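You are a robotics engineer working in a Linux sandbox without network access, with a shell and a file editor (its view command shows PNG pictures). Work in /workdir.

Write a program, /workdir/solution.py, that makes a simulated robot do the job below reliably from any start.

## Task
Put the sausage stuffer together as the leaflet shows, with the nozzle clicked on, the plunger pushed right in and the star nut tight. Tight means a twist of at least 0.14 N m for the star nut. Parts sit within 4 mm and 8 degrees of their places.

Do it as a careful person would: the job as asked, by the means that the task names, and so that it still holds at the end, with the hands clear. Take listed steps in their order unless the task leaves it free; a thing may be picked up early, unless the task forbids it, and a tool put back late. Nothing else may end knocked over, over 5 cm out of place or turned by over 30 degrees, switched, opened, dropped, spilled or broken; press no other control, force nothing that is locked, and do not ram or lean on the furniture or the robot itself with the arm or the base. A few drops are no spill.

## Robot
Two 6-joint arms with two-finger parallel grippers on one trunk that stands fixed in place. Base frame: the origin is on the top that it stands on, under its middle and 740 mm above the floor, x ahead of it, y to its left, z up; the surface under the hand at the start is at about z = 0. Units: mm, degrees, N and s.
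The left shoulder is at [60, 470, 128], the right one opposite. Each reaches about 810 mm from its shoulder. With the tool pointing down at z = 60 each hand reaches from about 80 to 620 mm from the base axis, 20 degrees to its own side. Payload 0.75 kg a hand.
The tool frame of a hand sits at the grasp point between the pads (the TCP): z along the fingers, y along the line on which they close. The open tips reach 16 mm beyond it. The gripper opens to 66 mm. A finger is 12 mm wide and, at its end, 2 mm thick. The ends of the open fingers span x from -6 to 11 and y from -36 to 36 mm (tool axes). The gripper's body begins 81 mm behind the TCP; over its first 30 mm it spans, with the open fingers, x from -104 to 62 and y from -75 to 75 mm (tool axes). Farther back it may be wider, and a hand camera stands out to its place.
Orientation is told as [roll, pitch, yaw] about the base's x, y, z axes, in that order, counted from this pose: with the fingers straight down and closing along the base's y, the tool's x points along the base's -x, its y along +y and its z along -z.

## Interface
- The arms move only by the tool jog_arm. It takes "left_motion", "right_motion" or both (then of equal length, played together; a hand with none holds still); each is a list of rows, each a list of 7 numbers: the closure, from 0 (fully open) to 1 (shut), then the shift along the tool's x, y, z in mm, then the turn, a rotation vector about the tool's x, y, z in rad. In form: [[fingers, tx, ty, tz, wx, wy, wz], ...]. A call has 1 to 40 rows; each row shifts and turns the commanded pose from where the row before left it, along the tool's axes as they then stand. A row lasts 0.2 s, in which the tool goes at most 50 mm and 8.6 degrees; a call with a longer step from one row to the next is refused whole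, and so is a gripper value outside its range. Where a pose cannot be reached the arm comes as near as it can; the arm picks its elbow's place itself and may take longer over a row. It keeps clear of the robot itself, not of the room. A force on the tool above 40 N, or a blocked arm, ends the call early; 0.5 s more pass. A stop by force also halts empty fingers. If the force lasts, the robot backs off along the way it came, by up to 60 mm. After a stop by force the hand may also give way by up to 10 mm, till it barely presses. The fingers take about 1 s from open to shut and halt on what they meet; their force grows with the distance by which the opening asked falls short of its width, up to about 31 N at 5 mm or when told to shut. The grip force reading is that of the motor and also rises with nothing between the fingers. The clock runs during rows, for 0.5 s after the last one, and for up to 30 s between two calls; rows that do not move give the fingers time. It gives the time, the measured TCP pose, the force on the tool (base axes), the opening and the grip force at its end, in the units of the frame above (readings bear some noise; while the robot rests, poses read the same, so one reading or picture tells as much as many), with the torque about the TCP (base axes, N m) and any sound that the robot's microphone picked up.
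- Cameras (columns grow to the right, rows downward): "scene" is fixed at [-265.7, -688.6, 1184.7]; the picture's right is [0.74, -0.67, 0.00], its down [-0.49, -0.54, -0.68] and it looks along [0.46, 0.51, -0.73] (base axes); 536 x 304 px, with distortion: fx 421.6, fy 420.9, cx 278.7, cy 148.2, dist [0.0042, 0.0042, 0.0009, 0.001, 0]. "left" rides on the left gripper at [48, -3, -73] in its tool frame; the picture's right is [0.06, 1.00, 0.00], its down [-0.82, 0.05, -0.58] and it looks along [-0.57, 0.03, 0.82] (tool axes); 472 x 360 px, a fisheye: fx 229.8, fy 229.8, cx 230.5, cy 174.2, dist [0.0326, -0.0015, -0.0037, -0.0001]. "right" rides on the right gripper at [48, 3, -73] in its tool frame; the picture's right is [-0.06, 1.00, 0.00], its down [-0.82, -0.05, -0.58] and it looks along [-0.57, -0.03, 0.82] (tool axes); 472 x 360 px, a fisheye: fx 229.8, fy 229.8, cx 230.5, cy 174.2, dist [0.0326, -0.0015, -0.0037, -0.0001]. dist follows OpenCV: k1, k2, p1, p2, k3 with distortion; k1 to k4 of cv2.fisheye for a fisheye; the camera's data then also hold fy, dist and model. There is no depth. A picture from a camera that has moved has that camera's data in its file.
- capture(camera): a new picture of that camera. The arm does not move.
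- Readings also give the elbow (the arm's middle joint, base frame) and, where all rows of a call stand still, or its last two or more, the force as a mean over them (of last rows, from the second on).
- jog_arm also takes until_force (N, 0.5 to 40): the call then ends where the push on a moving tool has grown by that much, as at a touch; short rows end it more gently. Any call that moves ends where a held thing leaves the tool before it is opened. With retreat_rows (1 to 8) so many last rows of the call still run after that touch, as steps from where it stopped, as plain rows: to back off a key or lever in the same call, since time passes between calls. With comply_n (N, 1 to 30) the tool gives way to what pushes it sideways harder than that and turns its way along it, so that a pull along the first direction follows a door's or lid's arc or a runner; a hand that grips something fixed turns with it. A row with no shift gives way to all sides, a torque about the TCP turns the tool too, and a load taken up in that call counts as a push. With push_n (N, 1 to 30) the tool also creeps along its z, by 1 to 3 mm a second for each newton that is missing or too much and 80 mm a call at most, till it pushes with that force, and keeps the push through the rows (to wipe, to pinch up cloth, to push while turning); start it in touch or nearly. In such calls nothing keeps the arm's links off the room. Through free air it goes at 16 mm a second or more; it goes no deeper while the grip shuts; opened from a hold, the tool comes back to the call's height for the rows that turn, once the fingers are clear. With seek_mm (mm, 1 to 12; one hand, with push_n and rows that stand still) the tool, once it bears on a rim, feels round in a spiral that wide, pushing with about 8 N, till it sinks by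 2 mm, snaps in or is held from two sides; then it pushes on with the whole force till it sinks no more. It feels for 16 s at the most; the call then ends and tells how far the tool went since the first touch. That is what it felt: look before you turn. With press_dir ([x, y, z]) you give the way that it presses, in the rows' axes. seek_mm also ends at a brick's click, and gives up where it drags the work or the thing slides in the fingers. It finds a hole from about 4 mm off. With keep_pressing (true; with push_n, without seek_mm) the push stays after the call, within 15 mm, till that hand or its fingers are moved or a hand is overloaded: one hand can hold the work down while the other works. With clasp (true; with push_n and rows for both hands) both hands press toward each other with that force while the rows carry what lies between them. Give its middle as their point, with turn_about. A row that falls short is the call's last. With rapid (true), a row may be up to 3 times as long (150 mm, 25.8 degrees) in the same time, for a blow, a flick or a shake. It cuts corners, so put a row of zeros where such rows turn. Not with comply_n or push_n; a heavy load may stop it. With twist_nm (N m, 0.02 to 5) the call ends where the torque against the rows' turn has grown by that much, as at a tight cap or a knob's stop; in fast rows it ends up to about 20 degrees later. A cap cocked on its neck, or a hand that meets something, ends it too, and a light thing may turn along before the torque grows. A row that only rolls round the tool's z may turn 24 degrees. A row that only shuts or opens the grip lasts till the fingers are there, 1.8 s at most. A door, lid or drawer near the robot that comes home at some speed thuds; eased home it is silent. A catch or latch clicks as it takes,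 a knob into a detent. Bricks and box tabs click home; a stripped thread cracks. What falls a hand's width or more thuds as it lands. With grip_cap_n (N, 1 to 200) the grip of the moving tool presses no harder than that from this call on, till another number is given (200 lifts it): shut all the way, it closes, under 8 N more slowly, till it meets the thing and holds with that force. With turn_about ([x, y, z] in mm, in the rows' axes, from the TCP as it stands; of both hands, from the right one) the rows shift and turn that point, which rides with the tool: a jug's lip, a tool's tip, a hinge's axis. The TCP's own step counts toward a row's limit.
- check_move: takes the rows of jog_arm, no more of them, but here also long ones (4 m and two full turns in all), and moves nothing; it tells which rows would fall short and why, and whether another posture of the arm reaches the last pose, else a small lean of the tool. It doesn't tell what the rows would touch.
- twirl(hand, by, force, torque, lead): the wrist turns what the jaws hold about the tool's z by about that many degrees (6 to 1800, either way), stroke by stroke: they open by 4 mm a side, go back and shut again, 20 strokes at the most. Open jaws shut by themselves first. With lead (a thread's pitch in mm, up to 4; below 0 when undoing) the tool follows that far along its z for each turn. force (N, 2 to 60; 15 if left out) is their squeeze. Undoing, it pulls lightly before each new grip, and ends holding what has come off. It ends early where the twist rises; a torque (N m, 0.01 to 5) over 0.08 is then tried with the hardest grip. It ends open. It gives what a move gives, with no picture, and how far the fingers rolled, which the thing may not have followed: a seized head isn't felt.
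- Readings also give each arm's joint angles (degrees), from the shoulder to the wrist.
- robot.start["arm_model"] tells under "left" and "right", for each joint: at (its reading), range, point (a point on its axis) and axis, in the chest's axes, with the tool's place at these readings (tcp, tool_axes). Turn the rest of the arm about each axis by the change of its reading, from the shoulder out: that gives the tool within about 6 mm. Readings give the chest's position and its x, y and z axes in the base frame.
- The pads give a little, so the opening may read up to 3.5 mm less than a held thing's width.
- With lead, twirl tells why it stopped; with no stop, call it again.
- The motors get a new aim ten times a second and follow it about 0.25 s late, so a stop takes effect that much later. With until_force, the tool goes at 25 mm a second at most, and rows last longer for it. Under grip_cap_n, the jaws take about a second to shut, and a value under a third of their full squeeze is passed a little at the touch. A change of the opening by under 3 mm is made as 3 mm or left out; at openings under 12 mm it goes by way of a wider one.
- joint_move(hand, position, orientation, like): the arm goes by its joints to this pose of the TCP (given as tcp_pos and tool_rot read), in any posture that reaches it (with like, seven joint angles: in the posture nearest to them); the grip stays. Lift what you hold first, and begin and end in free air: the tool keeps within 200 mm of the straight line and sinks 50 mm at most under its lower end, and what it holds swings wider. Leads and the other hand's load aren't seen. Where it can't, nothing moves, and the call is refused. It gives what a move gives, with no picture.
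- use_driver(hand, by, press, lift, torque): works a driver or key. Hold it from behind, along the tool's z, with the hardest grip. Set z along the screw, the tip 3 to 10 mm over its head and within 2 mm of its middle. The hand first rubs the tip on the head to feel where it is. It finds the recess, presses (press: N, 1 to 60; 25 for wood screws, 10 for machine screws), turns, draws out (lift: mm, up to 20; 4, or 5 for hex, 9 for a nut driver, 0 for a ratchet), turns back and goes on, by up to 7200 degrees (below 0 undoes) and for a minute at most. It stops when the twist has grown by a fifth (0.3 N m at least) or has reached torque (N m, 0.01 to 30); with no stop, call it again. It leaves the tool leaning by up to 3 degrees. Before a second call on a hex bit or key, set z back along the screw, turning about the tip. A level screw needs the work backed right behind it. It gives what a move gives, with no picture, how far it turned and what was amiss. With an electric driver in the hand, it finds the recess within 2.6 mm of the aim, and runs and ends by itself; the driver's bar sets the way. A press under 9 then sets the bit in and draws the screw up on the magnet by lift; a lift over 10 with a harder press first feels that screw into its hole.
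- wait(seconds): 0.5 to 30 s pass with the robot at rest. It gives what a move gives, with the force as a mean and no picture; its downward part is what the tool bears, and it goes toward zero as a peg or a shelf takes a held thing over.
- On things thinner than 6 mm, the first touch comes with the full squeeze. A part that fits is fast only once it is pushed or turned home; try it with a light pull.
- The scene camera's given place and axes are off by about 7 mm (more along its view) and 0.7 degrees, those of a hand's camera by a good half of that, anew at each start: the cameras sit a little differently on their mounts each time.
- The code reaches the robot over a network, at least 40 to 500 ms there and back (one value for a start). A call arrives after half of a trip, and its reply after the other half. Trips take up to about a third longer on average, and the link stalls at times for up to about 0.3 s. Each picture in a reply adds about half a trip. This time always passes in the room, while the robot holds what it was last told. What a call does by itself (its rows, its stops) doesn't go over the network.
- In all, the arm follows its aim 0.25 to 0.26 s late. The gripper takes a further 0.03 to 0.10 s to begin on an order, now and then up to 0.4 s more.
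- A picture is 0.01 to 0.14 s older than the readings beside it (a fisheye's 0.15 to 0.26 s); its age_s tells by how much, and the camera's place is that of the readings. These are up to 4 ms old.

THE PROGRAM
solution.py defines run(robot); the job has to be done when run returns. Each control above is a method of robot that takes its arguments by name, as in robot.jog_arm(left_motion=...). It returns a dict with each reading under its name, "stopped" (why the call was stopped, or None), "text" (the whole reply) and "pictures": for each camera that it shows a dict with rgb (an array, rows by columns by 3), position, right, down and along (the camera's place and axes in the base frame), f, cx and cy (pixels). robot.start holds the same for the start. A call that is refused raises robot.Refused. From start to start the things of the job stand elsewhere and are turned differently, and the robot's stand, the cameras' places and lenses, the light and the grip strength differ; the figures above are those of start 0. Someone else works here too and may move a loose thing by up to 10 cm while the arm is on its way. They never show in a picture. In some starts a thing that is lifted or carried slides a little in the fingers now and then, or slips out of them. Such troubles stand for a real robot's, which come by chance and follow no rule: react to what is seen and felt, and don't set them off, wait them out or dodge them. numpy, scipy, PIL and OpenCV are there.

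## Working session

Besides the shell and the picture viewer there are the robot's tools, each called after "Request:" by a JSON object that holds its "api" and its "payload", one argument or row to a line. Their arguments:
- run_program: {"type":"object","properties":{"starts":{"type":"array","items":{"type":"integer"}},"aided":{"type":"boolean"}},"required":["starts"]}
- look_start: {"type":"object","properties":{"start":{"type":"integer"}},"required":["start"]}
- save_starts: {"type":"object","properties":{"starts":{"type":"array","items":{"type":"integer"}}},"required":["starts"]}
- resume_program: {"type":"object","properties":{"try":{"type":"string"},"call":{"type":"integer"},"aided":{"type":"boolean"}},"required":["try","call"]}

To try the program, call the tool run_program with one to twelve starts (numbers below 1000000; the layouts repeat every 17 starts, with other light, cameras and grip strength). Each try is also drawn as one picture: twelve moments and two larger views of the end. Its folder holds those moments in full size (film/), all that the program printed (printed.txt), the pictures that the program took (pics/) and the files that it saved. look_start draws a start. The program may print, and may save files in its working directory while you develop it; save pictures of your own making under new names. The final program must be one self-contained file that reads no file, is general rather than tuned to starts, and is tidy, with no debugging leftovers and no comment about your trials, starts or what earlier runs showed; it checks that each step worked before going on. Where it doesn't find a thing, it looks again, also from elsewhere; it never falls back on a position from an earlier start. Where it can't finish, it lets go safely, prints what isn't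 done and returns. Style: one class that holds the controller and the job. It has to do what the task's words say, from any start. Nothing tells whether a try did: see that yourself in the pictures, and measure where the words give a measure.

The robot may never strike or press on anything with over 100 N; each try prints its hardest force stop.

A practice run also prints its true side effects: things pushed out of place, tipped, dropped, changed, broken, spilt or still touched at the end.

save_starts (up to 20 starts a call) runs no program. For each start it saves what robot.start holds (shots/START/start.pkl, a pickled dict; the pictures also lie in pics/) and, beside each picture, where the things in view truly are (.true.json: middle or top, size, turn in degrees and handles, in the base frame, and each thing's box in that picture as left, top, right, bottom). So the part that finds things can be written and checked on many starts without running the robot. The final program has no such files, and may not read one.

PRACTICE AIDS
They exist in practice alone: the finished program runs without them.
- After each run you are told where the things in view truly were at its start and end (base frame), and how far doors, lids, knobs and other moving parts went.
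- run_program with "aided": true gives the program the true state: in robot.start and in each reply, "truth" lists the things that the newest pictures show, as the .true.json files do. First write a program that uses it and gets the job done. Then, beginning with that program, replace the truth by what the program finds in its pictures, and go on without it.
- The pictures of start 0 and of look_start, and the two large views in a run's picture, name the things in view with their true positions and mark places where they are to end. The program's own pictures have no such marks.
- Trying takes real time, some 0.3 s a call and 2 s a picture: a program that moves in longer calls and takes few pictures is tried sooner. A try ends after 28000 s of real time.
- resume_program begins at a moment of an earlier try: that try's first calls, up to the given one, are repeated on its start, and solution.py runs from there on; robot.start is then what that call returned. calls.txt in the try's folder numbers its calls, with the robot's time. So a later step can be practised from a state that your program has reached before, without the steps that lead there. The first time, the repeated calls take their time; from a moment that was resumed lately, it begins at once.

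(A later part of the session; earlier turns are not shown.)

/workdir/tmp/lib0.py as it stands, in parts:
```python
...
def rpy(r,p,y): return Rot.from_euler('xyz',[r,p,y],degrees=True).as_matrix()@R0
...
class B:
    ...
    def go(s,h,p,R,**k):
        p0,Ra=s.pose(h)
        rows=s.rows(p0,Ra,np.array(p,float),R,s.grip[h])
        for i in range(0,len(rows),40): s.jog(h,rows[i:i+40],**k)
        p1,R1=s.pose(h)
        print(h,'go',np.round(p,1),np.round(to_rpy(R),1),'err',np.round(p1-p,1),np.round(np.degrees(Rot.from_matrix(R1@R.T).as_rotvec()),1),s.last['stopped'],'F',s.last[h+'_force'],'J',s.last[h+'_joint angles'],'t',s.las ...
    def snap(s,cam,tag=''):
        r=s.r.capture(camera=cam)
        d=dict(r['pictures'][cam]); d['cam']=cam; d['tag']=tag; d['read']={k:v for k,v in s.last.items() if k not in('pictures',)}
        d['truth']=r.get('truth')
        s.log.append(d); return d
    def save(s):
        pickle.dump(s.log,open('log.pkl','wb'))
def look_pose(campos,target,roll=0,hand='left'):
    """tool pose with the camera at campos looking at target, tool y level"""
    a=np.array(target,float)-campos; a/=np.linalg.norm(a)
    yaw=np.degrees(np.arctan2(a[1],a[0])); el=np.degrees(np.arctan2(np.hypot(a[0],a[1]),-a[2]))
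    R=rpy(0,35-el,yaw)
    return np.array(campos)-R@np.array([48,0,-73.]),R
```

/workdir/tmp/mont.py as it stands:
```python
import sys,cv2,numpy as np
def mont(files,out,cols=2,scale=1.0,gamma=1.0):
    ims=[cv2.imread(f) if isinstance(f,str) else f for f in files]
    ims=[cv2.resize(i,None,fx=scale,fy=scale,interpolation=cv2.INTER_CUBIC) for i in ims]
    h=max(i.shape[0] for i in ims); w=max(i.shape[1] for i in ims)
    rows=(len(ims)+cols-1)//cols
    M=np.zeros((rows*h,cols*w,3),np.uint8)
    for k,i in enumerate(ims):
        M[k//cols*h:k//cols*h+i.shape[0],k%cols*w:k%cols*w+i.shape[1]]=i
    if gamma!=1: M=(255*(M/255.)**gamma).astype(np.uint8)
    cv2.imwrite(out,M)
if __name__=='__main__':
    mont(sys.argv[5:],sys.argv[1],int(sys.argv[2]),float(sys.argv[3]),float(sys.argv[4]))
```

Request:
{"api": "run_program", "payload": {
  "starts": [0],
  "aided": true
}}

```text
start 0: the program ran to its end; ended at 18 s after 22 calls; force stops 0; side effects: none; picture: runs/003_start0/film.png
truly, at the start (base frame, mm): stuffer barrel middle [273.0, 259.0, 42.0], turned 10.0 degrees; plunger middle [308.0, -132.0, 33.0], turned -83.0 degrees; stuffer lever middle [570.0, -306.0, 8.0], turned -90.0 degrees; sausage nozzle middle [446.0, 379.0, 30.0], turned -141.0 degrees; star nut middle [448.0, 276.0, 11.0], turned 154.0 degrees; plunger rest middle [307.0, -124.0, 14.0], turned -83.0 degrees; barrel rest middle [269.0, 260.0, 15.0], turned -80.0 degrees; nozzle rest middle [444.0, 374.0, 13.0], turned -121.0 degrees; lever rest middle [561.0, -272.0, 8.0], turned 180.0 degrees; leaflet middle [703.0, 117.0, 133.0], turned -89.0 degrees
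truly, at the end (base frame, mm): stuffer barrel middle [273.0, 259.0, 42.0], turned 10.0 degrees; plunger middle [308.0, -132.0, 33.0], turned -83.0 degrees; stuffer lever middle [570.0, -306.0, 8.0], turned -90.0 degrees; sausage nozzle middle [446.0, 379.0, 30.0], turned -141.0 degrees; star nut middle [448.0, 276.0, 11.0], turned 154.0 degrees; leaflet middle [703.0, 117.0, 133.0], turned -89.0 degrees; nozzle rest middle [444.0, 374.0, 13.0], turned -121.0 degrees; barrel rest middle [269.0, 260.0, 15.0], turned -80.0 degrees; plunger rest middle [307.0, -124.0, 14.0], turned -83.0 degrees; lever rest middle [561.0, -272.0, 8.0], turned 180.0 degrees; meat basin middle [680.0, 580.0, 36.0], turned -90.0 degrees
right_joint angles: [53.3, 25.3, 0.0, 50.1, 0.0, 105.8, 53.0]
right_elbow: [169.0, -324.0, 374.1]
left joints allow a turn about the tool's z of: [220.0, -120.0]
chest position: [-0.0, 0.2, 128.1]
chest axes: [[1.0, 0.0, 0.0], [0.0, 1.0, 0.0], [0.0, 0.0, 1.0]] dict_keys(['stopped', 'text', 'time_s', 'left_tcp_pos', 'left_tool_rot', 'left_force', 'left_mean force', 'left_torque', 'left_grip_width', 'left_finger_force', 'left_joint angles', 'left_elbow', 'right_tcp_pos', 'right_tool_rot', 'right_force', 'right_mean force', 'right_torque', 'right_grip_width', 'right_finger_force', 'right_joint angles', 'right_elbow', "left joints allow a turn about the tool's z of", 'chest position', 'chest axes', 'truth', 'pictures']) <class 'dict'> [] 0.26949119567871094
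[307.5, 174.3, 251.0] [0.8, 0.6, -0.1] 1.5 0.4941549301147461
[307.5, 174.3, 250.9] [0.8, 0.6, -0.1] 2.3 0.7219924926757812
[307.5, 174.4, 250.9] [0.8, 0.6, -0.1] 3.1 0.9379086494445801
dict_keys(['stopped', 'text', 'taken', 'truth', 'pictures']) taken 1.507744550704956
right go [ 300 -400  300] [0. 0. 0.] err [ 0.8 -0.6 -0.9] [ 0.5  0.1 -0.2] None F [4.0, 1.8, 2.7] J [15.7, -19.1, 0.0, 96.0, 0.5, 103.0, 15.9] t 6.0
left go [603.  260.   88.2] [  0.  -23.1   0. ] err [-3.  -2.1 -2. ] [-0.2  1.   0.2] None F [-7.5, 2.8, -0.4] J [24.5, 34.6, 0.0, 68.9, -10.6, 56.7, 29.0] t 8.9
left go [668.  260.  193.2] [  0.  -23.1   0. ] err [-10.4  -0.4 -17.6] [-0.  -0.3 -0.4] None F [-3.1, 0.7, -0.9] J [22.1, 53.3, 0.0, 17.5, -8.4, 87.4, 20.3] t 10.7
left go [603.  165.   88.2] [  0.  -23.1   0. ] err [ -2.9  -1.1 -10.9] [ 0.7  1.  -0.2] None F [-0.4, 0.4, -2.1] J [33.5, 46.6, 0.0, 48.8, -13.5, 66.8, 36.5] t 12.5
left go [668.  165.  193.2] [  0.  -23.1   0. ] err [-41.6   1.2 -56.5] [-0.2 -0.4  0.3] None F [-5.4, 3.5, -0.3] J [32.0, 58.0, 0.0, 15.9, -12.2, 86.0, 31.0] t 13.9
left go [603.   70.   88.2] [  0.  -23.1   0. ] err [17.6 81.  38.8] [-0.2 -0.2  0.1] None F [-1.2, 1.4, 1.1] J [33.5, 59.9, 0.0, 13.9, -12.4, 86.5, 32.2] t 15.0
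left go [668.   70.  193.2] [  0.  -23.1   0. ] err [-47.   80.8 -66.1] [-0.3 -0.3  0.1] None F [-0.5, 0.3, 0.6] J [33.5, 59.9, 0.0, 14.0, -12.5, 86.3, 32.2] t 15.8
left go [603.  -20.   88.2] [  0.  -23.1   0. ] err [ 18.5 170.5  38.5] [-0.4 -0.5  0.2] None F [0.4, -0.4, 0.4] J [33.5, 59.9, 0.0, 14.2, -12.6, 86.0, 32.4] t 16.7
left go [668.  -20.  193.2] [  0.  -23.1   0. ] err [-47.  169.3 -66.6] [-0.4 -0.5  0.1] None F [-1.4, 1.3, 1.2] J [33.6, 59.9, 0.0, 14.1, -12.6, 86.0, 32.5] t 17.6
```

```bash
cd /workdir; ls -R runs/003_start0; head -60 runs/003_start0/printed.txt; cat runs/003_start0/calls.txt | cut -c1-200 | head -30
```

```text
runs/003_start0:
calls.txt
film
film.png
log.pkl
pics
printed.txt
solution.py

runs/003_start0/film:
00_0s.png
01_0s.png
02_6s.png
03_6s.png
04_6s.png
05_12s.png
06_12s.png
07_18s.png
08_18s.png
09_18s.png
10_18s.png
11_18s.png

runs/003_start0/pics:
000_left.json
000_left.png
000_right.json
000_right.png
000_scene.json
000_scene.png
005_left.json
005_left.png
009_left.json
009_left.png
011_left.json
011_left.png
014_left.json
014_left.png
016_left.json
016_left.png
018_left.json
018_left.png
020_left.json
020_left.png
022_left.json
022_left.png
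025_left.json
025_left.png
['Refused', 'start']
dict_keys(['stopped', 'text', 'time_s', 'left_tcp_pos', 'left_tool_rot', 'left_force', 'left_torque', 'left_grip_width', 'left_finger_force', 'left_joint angles', 'left_elbow', 'right_tcp_pos', 'right_tool_rot', 'right_force', 'right_torque', 'right_grip_width', 'right_finger_force', 'right_joint angles', 'right_elbow', 'chest position', 'chest axes', 'truth', 'pictures', 'arm_model'])
time_s: 0.8
left_tcp_pos: [307.5, 174.3, 251.0]
left_tool_rot: [0.8, 0.6, -0.1]
left_force: [-0.5, -0.1, -0.1]
left_mean force: [0.15, -0.13, -0.03]
left_torque: [-0.03, 0.04, -0.04]
left_grip_width: 65.9
left_finger_force: 0.0
left_joint angles: [50.1, 6.0, 0.0, 78.2, -0.1, 96.8, 49.9]
left_elbow: [118.0, 401.0, 420.0]
right_tcp_pos: [340.0, -94.9, 250.0]
right_tool_rot: [-1.0, 0.7, 0.2]
right_force: [-1.8, -3.0, -2.5]
right_mean force: [-2.2, -2.78, -2.28]
right_torque: [0.14, -0.06, 0.03]
right_grip_width: 65.9
right_finger_force: 0.1
right_joint angles: [53.3, 25.3, 0.0, 50.1, 0.0, 105.8, 53.0]
right_elbow: [169.0, -324.0, 374.1]
left joints allow a turn about the tool's z of: [220.0, -120.0]
chest position: [-0.0, 0.2, 128.1]
chest axes: [[1.0, 0.0, 0.0], [0.0, 1.0, 0.0], [0.0, 0.0, 1.0]] dict_keys(['stopped', 'text', 'time_s', 'left_tcp_pos', 'left_tool_rot', 'left_force', 'left_mean force', 'left_torque', 'left_grip_width', 'left_finger_force', 'left_joint angles', 'left_elbow', 'right_tcp_pos', 'right_tool_rot', 'right_force', 'right_mean force', 'right_torque', 'right_grip_width', 'right_finger_force', 'right_joint angles', 'right_elbow', "left joints allow a turn about the tool's z of", 'chest position', 'chest axes', 'truth', 'pictures']) <class 'dict'> [] 0.26949119567871094
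[307.5, 174.3, 251.0] [0.8, 0.6, -0.1] 1.5 0.4941549301147461
[307.5, 174.3, 250.9] [0.8, 0.6, -0.1] 2.3 0.7219924926757812
[307.5, 174.4, 250.9] [0.8, 0.6, -0.1] 3.1 0.9379086494445801
dict_keys(['stopped', 'text', 'taken', 'truth', 'pictures']) taken 1.507744550704956
right go [ 300 -400  300] [0. 0. 0.] err [ 0.8 -0.6 -0.9] [ 0.5  0.1 -0.2] None F [4.0, 1.8, 2.7] J [15.7, -19.1, 0.0, 96.0, 0.5, 103.0, 15.9] t 6.0
left go [603.  260.   88.2] [  0.  -23.1   0. ] err [-3.  -2.1 -2. ] [-0.2  1.   0.2] None F [-7.5, 2.8, -0.4] J [24.5, 34.6, 0.0, 68.9, -10.6, 56.7, 29.0] t 8.9
left go [668.  260.  193.2] [  0.  -23.1   0. ] err [-10.4  -0.4 -17.6] [-0.  -0.3 -0.4] None F [-3.1, 0.7, -0.9] J [22.1, 53.3, 0.0, 17.5, -8.4, 87.4, 20.3] t 10.7
left go [603.  165.   88.2] [  0.  -23.1   0. ] err [ -2.9  -1.1 -10.9] [ 0.7  1.  -0.2] None F [-0.4, 0.4, -2.1] J [33.5, 46.6, 0.0, 48.8, -13.5, 66.8, 36.5] t 12.5
left go [668.  165.  193.2] [  0.  -23.1   0. ] err [-41.6   1.2 -56.5] [-0.2 -0.4  0.3] None F [-5.4, 3.5, -0.3] J [32.0, 58.0, 0.0, 15.9, -12.2, 86.0, 31.0] t 13.9
left go [603.   70.   88.2] [  0.  -23.1   0. ] err [17.6 81.  38.8] [-0.2 -0.2  0.1] None F [-1.2, 1.4, 1.1] J [33.5, 59.9, 0.0, 13.9, -12.4, 86.5, 32.2] t 15.0
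left go [668.   70.  193.2] [  0.  -23.1   0. ] err [-47.   80.8 -66.1] [-0.3 -0.3  0.1] None F [-0.5, 0.3, 0.6] J [33.5, 59.9, 0.0, 14.0, -12.5, 86.3, 32.2] t 15.8
left go [603.  -20.   88.2] [  0.  -23.1   0. ] err [ 18.5 170.5  38.5] [-0.4 -0.5  0.2] None F [0.4, -0.4, 0.4] J [33.5, 59.9, 0.0, 14.2, -12.6, 86.0, 32.4] t 16.7
left go [668.  -20.  193.2] [  0.  -23.1   0. ] err [-47.  169.3 -66.6] [-0.4 -0.5  0.1] None F [-1.4, 1.3, 1.2] J [33.6, 59.9, 0.0, 14.1, -12.6, 86.0, 32.5] t 17.6
1 0.8 s jog_arm
2 1.5 s jog_arm
3 2.3 s jog_arm
4 3.1 s jog_arm
5 3.1 s capture
6 6.0 s jog_arm
7 8.9 s jog_arm
8 9.0 s capture
9 10.7 s jog_arm
10 10.8 s capture
11 12.5 s jog_arm
12 12.6 s capture
13 13.9 s jog_arm
14 13.9 s capture
15 15.0 s jog_arm
16 15.0 s capture
17 15.8 s jog_arm
18 15.9 s capture
19 16.7 s jog_arm
20 16.8 s capture
21 17.6 s jog_arm
22 17.6 s capture
```

View /workdir/runs/003_start0/film.png

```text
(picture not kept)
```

```bash
cd /workdir; cat > tmp/v.py <<'E'
import sys,pickle,cv2,numpy as np
sys.path.insert(0,'/workdir/tmp')
from mont import mont
# v.py log out cols scale gamma rot idx...
L=pickle.load(open(sys.argv[1],'rb'))
idx=[int(i) for i in sys.argv[7:]] or range(len(L))
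ims=[]
for i in idx:
    im=np.ascontiguousarray(L[i]['rgb'][:,:,::-1])
    if int(sys.argv[6]) and L[i]['cam']!='scene': im=np.ascontiguousarray(im[::-1,::-1])
    cv2.putText(im,f"{i} {L[i].get('tag','')}",(3,12),0,0.4,(0,255,255),1)
    ims.append(im)
mont(ims,sys.argv[2],int(sys.argv[3]),float(sys.argv[4]),float(sys.argv[5]))
E
python3 tmp/v.py runs/003_start0/log.pkl tmp/a.png 2 2 0.8 1 0 1 2 3
```

```text
(no output)
```

View /workdir/tmp/a.png

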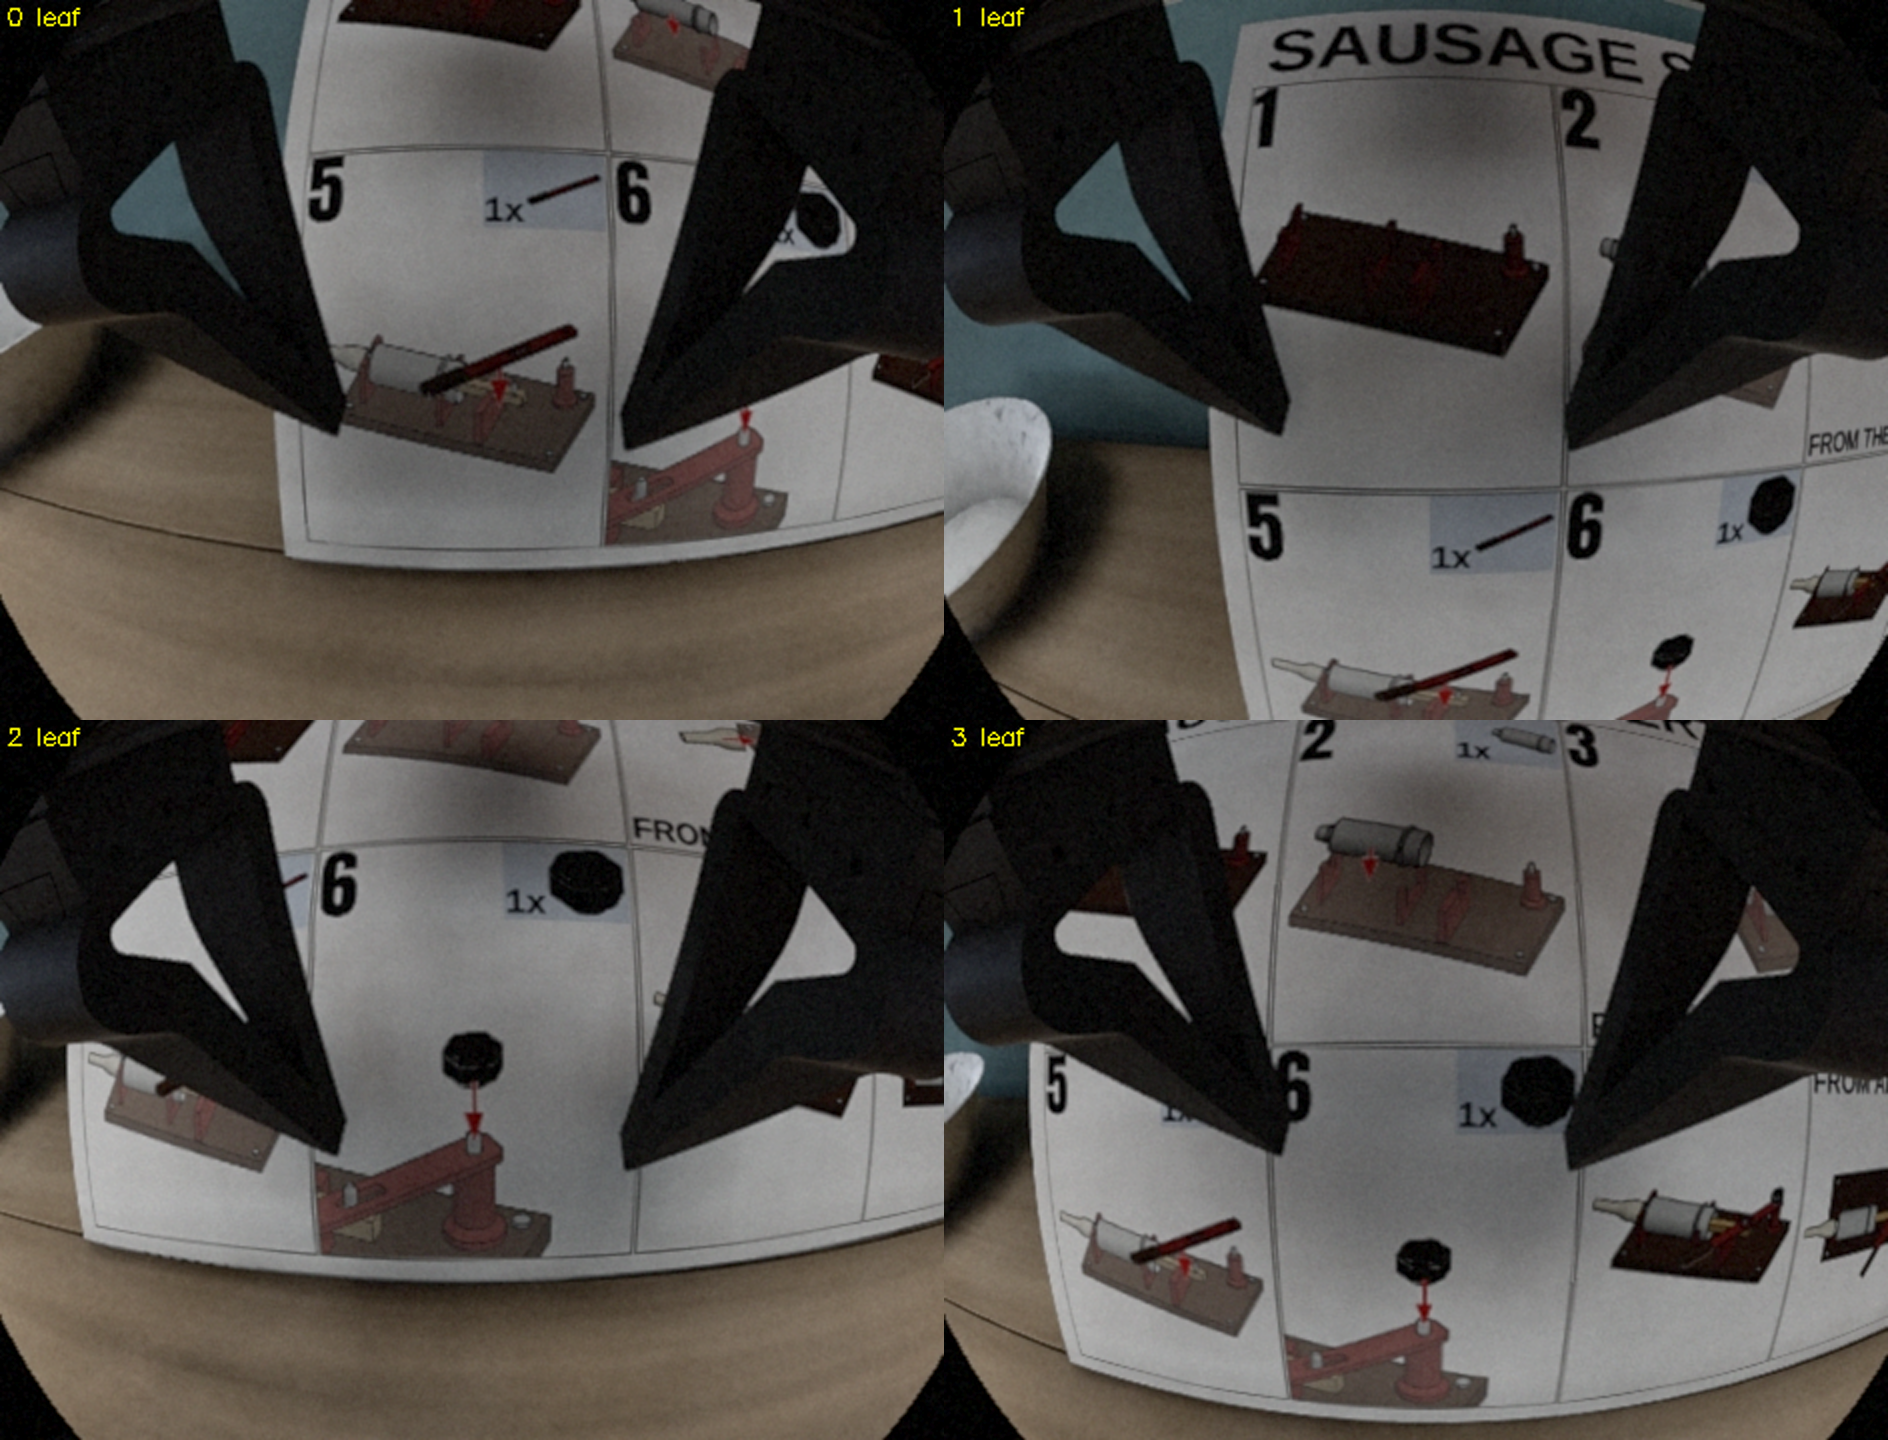

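```bash
cd /workdir; cat tmp/lib0.py > solution.py; cat >> solution.py <<'E'
def run(robot):
    b=B(robot)
    Rz=Rot.from_euler('z',8,degrees=True).as_matrix()
    for y,z,x in ((50,0,0),(-50,0,0),(-150,0,0),(-50,115,70),(-150,115,70)):
            tgt=np.array([589,257,0])+Rz@np.array([-58+x,y,65+z]); c=tgt+Rz@np.array([-0.85,0,0.53])*125
            p,R=look_pose(c,tgt)
            b.go('left',p,R); b.go('left',p,R); b.snap('left','leaf')
    b.go('left',[330,250,250],rpy(0,0,0))
    for tgt,d in (([395,215,40],190),([395,120,40],190),([395,30,40],190)):
        for az,el in ((0,10),(-40,35),(-80,45),(0,45)):
            a=np.array([np.sin(np.radians(el))*np.cos(np.radians(az)),np.sin(np.radians(el))*np.sin(np.radians(az)),-np.cos(np.radians(el))])
            p,R=look_pose(np.array(tgt)-a*d,tgt)
            b.go('left',p,R); b.snap('left','base')
    b.save()
E
```

```text
(no output)
```

Request:
{"api": "run_program", "payload": {
  "starts": [5],
  "aided": true
}}

```text
start 5: the program ran to its end; ended at 44 s after 40 calls; force stops 0; side effects: none; picture: runs/004_start5/film.png
truly, at the start (base frame, mm): stuffer barrel middle [147.0, 215.0, 42.0], turned 33.0 degrees; plunger middle [250.0, -101.0, 33.0], turned -94.0 degrees; stuffer lever middle [415.0, -196.0, 8.0], turned 88.0 degrees; sausage nozzle middle [243.0, 424.0, 30.0], turned -145.0 degrees; star nut middle [377.0, 412.0, 11.0], turned -124.0 degrees; nozzle rest middle [239.0, 419.0, 13.0], turned -125.0 degrees; leaflet middle [589.0, 257.0, 133.0], turned -82.0 degrees; meat basin middle [630.0, 630.0, 36.0], turned -90.0 degrees; barrel rest middle [143.0, 215.0, 15.0], turned -57.0 degrees; lever rest middle [430.0, -240.0, 8.0], turned -180.0 degrees
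truly, at the end (base frame, mm): stuffer barrel middle [147.0, 215.0, 42.0], turned 33.0 degrees; plunger middle [250.0, -101.0, 33.0], turned -94.0 degrees; stuffer lever middle [415.0, -196.0, 8.0], turned 88.0 degrees; sausage nozzle middle [243.0, 424.0, 30.0], turned -145.0 degrees; star nut middle [377.0, 412.0, 11.0], turned -124.0 degrees; plunger rest middle [250.0, -94.0, 14.0], turned -94.0 degrees; barrel rest middle [143.0, 215.0, 15.0], turned -57.0 degrees; lever rest middle [430.0, -240.0, 8.0], turned -180.0 degrees; leaflet middle [589.0, 257.0, 133.0], turned -82.0 degrees; nozzle rest middle [239.0, 419.0, 13.0], turned -125.0 degrees
7.9] [  0.  -23.1   8. ] err [-0.7 -0.9  0.2] [-0.2  0.1 -0.2] None F [0.8, -1.0, -3.6] J [32.3, 34.8, 0.0, 47.2, -14.6, 80.4, 40.3] t 11.0
left go [588.6 105.5 197.9] [  0.  -23.1   8. ] err [-10.3  49.1  18.4] [-1.1 -1.4 -0.4] None F [-2.7, 1.7, -0.2] J [36.4, 51.0, 0.0, 13.8, -15.8, 96.2, 39.9] t 12.4
left go [588.6 105.5 197.9] [  0.  -23.1   8. ] err [-9.6 48.8 16.6] [-1.1 -1.4 -0.3] None F [-1.4, 1.4, 1.0] J [36.4, 51.8, 0.0, 12.6, -15.9, 96.6, 39.9] t 13.3
left go [330 250 250] [0. 0. 0.] err [ 1.8 -0.5 -4.2] [ 0.2 -0.3  0.2] None F [4.8, -2.5, 1.0] J [39.2, -1.8, 0.0, 88.8, -0.3, 92.9, 39.3] t 15.9
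left go [374.7 215.  140.7] [ 0. 25.  0.] err [-6.   0.9  3.7] [-0.  -0.4 -0.4] None F [-5.6, 2.4, -1.4] J [33.0, 23.1, 0.0, 77.4, 13.2, 100.4, 32.5] t 17.4
left go [348.3 254.2 122.6] [  0.   0. -40.] err [ 3.3 -0.5 -3.9] [0.2 1.  0.5] None F [4.6, -3.7, 0.5] J [36.3, 4.9, 0.0, 105.3, 0.4, 70.8, -3.4] t 19.6
left go [382.1 288.3 110.8] [ -0. -10. -80.] err [-0.3 -0.8  0.8] [ 0.  -0.1 -0.3] None F [4.4, -1.5, 0.9] J [25.2, 2.4, 0.0, 110.5, 9.2, 61.6, -59.2] t 21.6
left go [320.6 215.  110.8] [  0. -10.   0.] err [-1.7  3.5  2.6] [-0.7 -0.6 -0.2] None F [-3.1, 3.5, -1.8] J [48.2, -0.2, 0.0, 113.5, -8.6, 59.4, 51.9] t 25.0
left go [374.7 120.  140.7] [ 0. 25.  0.] err [ 0.6 -2.4 -0.5] [ 0.5 -0.2 -0.2] None F [-6.6, 5.1, -2.0] J [41.6, 38.6, 0.0, 52.2, 16.6, 107.9, 44.0] t 27.0
left go [348.3 159.2 122.6] [  0.   0. -40.] err [ 1.9 -1.2 -5.9] [0.7 1.1 0.8] None F [5.1, -4.6, -0.1] J [46.9, 16.5, 0.0, 89.5, 0.4, 75.4, 7.6] t 29.2
left go [382.1 193.3 110.8] [  0. -10. -80.] err [-1.  -1.   0.1] [-0.  -0.4 -0.5] None F [4.1, -3.9, -0.7] J [37.8, 11.0, 0.0, 99.2, 7.4, 62.3, -45.8] t 31.4
left go [320.6 120.  110.8] [  0. -10.   0.] err [-0.6  2.7  6.2] [-0.6 -0.4 -0.2] None F [-3.6, 5.4, -1.3] J [57.0, 13.2, 0.0, 94.9, -9.2, 66.0, 60.2] t 34.5
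left go [374.7  30.  140.7] [ 0. 25.  0.] err [-5.9 10.3 -2.8] [-0.2 -4.9  0.3] None F [-4.8, 5.4, -0.8] J [48.6, 56.1, 0.0, 18.5, 17.2, 117.7, 55.2] t 36.6
left go [348.3  69.2 122.6] [ -0.   0. -40.] err [ 1.2  0.4 -9.8] [0.8 1.3 0.1] None F [6.4, -7.6, 0.1] J [53.9, 30.2, 0.0, 68.4, 0.5, 82.9, 13.9] t 38.8
left go [382.1 103.3 110.8] [  0. -10. -80.] err [-1.5  0.3  1. ] [ 0.2 -0.4 -0. ] None F [6.0, -6.4, 0.0] J [46.7, 21.9, 0.0, 82.7, 5.5, 67.0, -35.1] t 40.7
left go [320.6  30.  110.8] [  0. -10.   0.] err [-0.1  1.3  8.9] [-0.8 -0.7 -0.3] None F [-2.9, 6.1, -1.0] J [62.9, 28.1, 0.0, 71.2, -9.4, 75.3, 64.6] t 43.9
```

```bash
cd /workdir; python3 tmp/v.py runs/004_start5/log.pkl tmp/a.png 2 2 0.8 1 1 2 3 4;  python3 tmp/v.py runs/004_start5/log.pkl tmp/b.png 4 1 0.8 1 5 6 7 8 9 10 11 12 13 14 15 16
```

```text
(no output)
```

View /workdir/tmp/a.png

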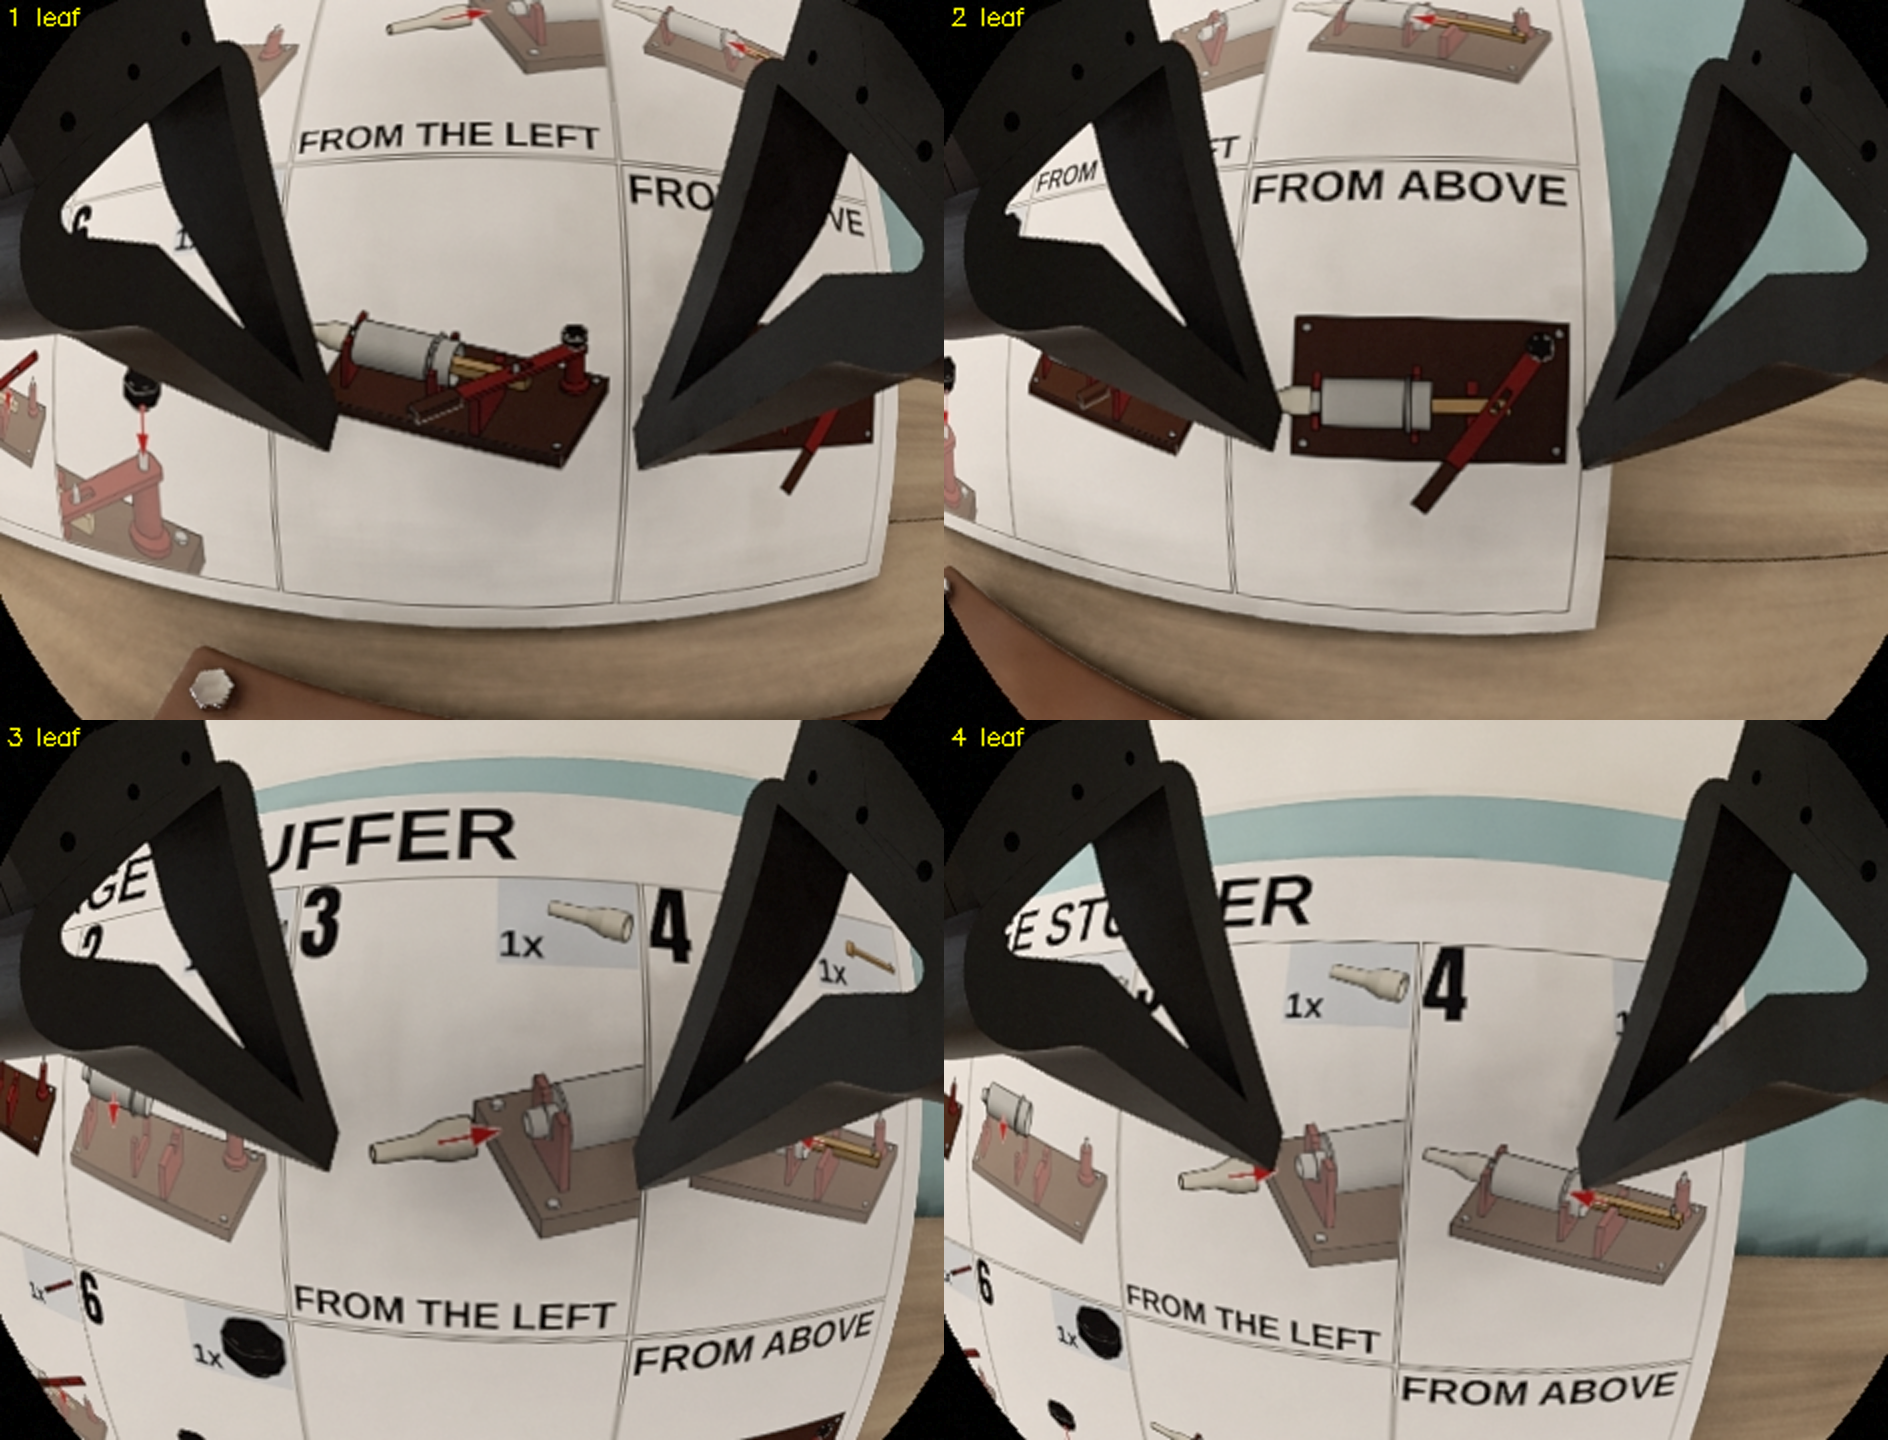

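View /workdir/tmp/b.png

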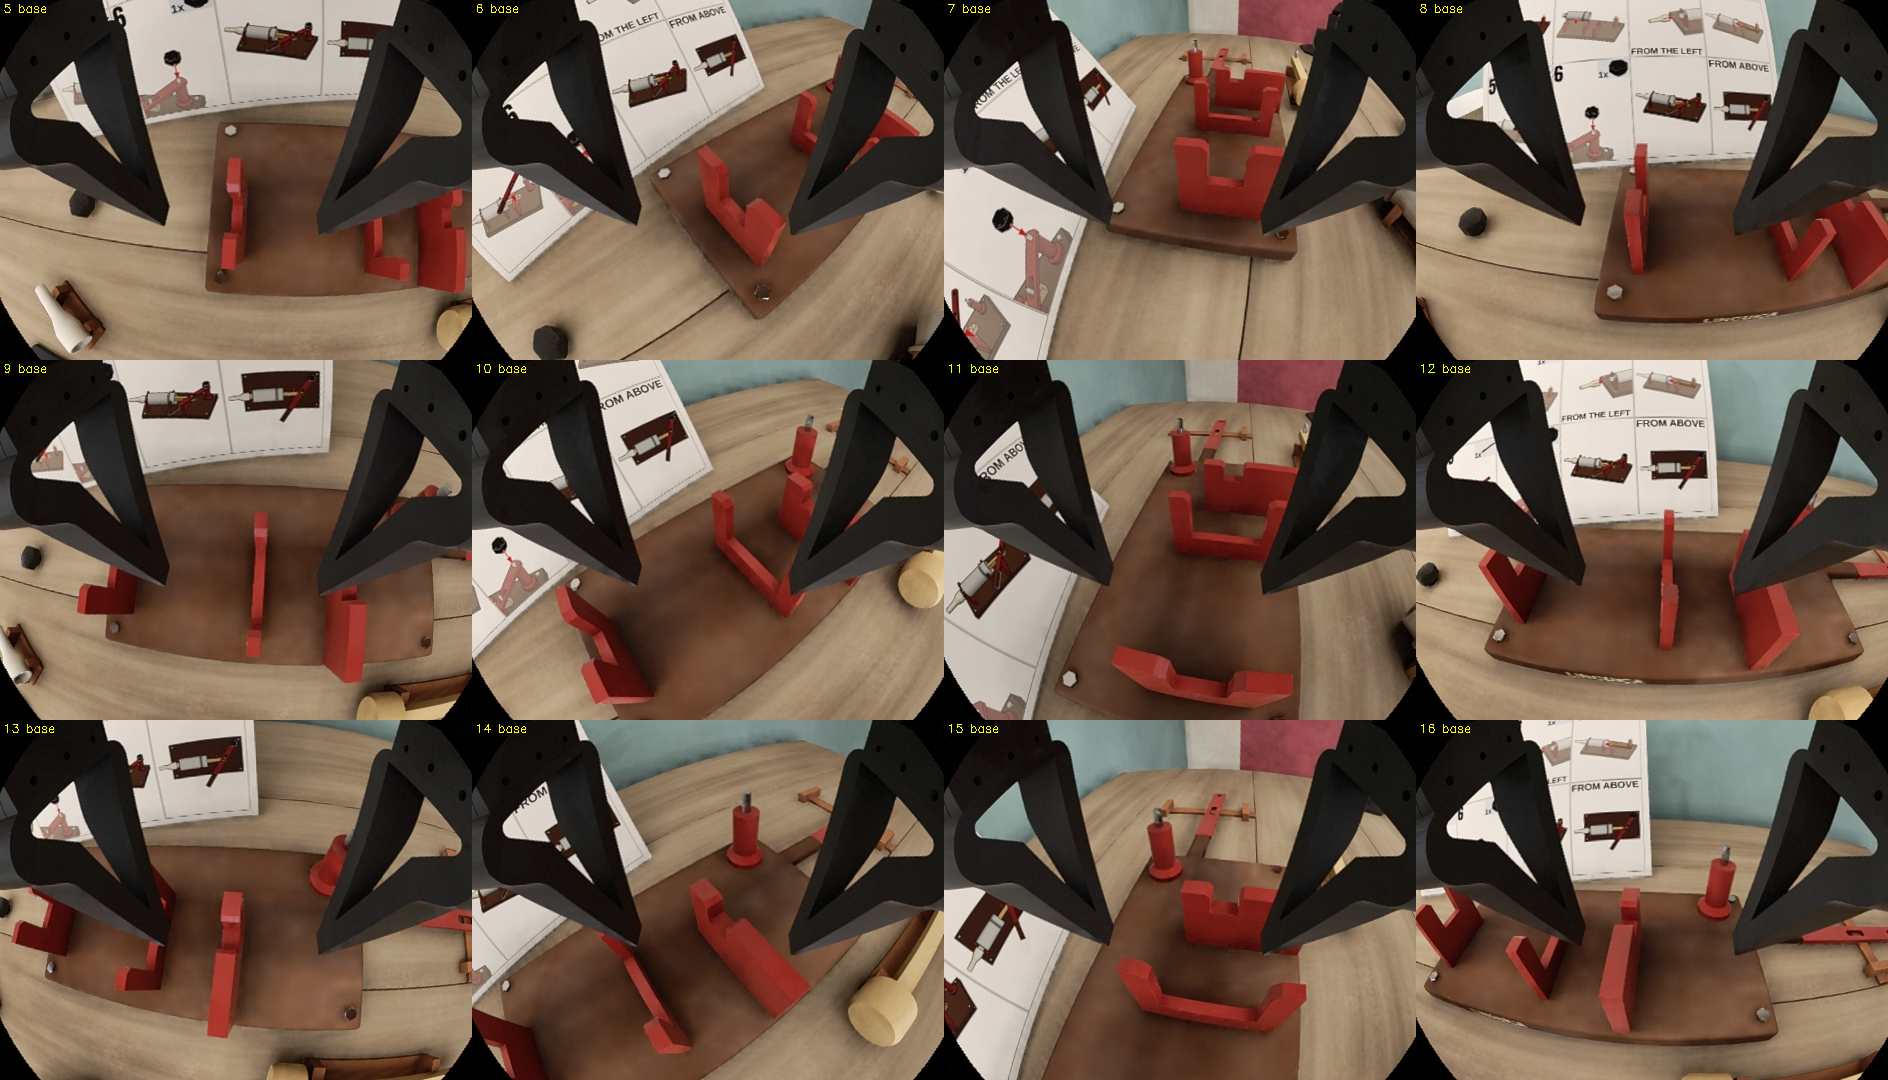

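```bash
cd /workdir; cat > tmp/crop.py <<'E'
import sys,pickle,cv2,numpy as np
sys.path.insert(0,'/workdir/tmp')
from mont import mont
def crop(im,x0,y0,x1,y1,s,grid=10,gamma=0.8):
    c=im[y0:y1,x0:x1]; c=cv2.resize(c,None,fx=s,fy=s,interpolation=cv2.INTER_CUBIC)
    c=(255*(c/255.)**gamma).astype(np.uint8)
    if grid:
      for x in range(x0-x0%grid+grid,x1,grid):
        X=int((x-x0+.5)*s); cv2.line(c,(X,0),(X,6),(0,255,255),1)
        if x%(2*grid)==0: cv2.putText(c,str(x),(X-12,18),0,0.4,(0,255,255),1)
      for y in range(y0-y0%grid+grid,y1,grid):
        Y=int((y-y0+.5)*s); cv2.line(c,(0,Y),(6,Y),(0,255,255),1)
        if y%(2*grid)==0: cv2.putText(c,str(y),(8,Y+4),0,0.4,(0,255,255),1)
    return c
def get(log,i,rot=True):
    L=pickle.load(open(log,'rb')); im=L[i]['rgb'][:,:,::-1]
    return np.ascontiguousarray(im[::-1,::-1] if rot else im)
E
python3 -c "
import sys; sys.path.insert(0,'tmp')
from crop import *
l='runs/004_start5/log.pkl'
mont([crop(get(l,2),160,145,330,265,5),crop(get(l,1),150,140,320,260,5),crop(get(l,3),170,140,340,260,5),crop(get(l,4),220,160,390,280,5)],'tmp/a.png',2)
mont([crop(get(l,7),160,30,370,270,4),crop(get(l,15),160,60,370,320,4)],'tmp/b.png',2)
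"
```

```text
(no output)
```

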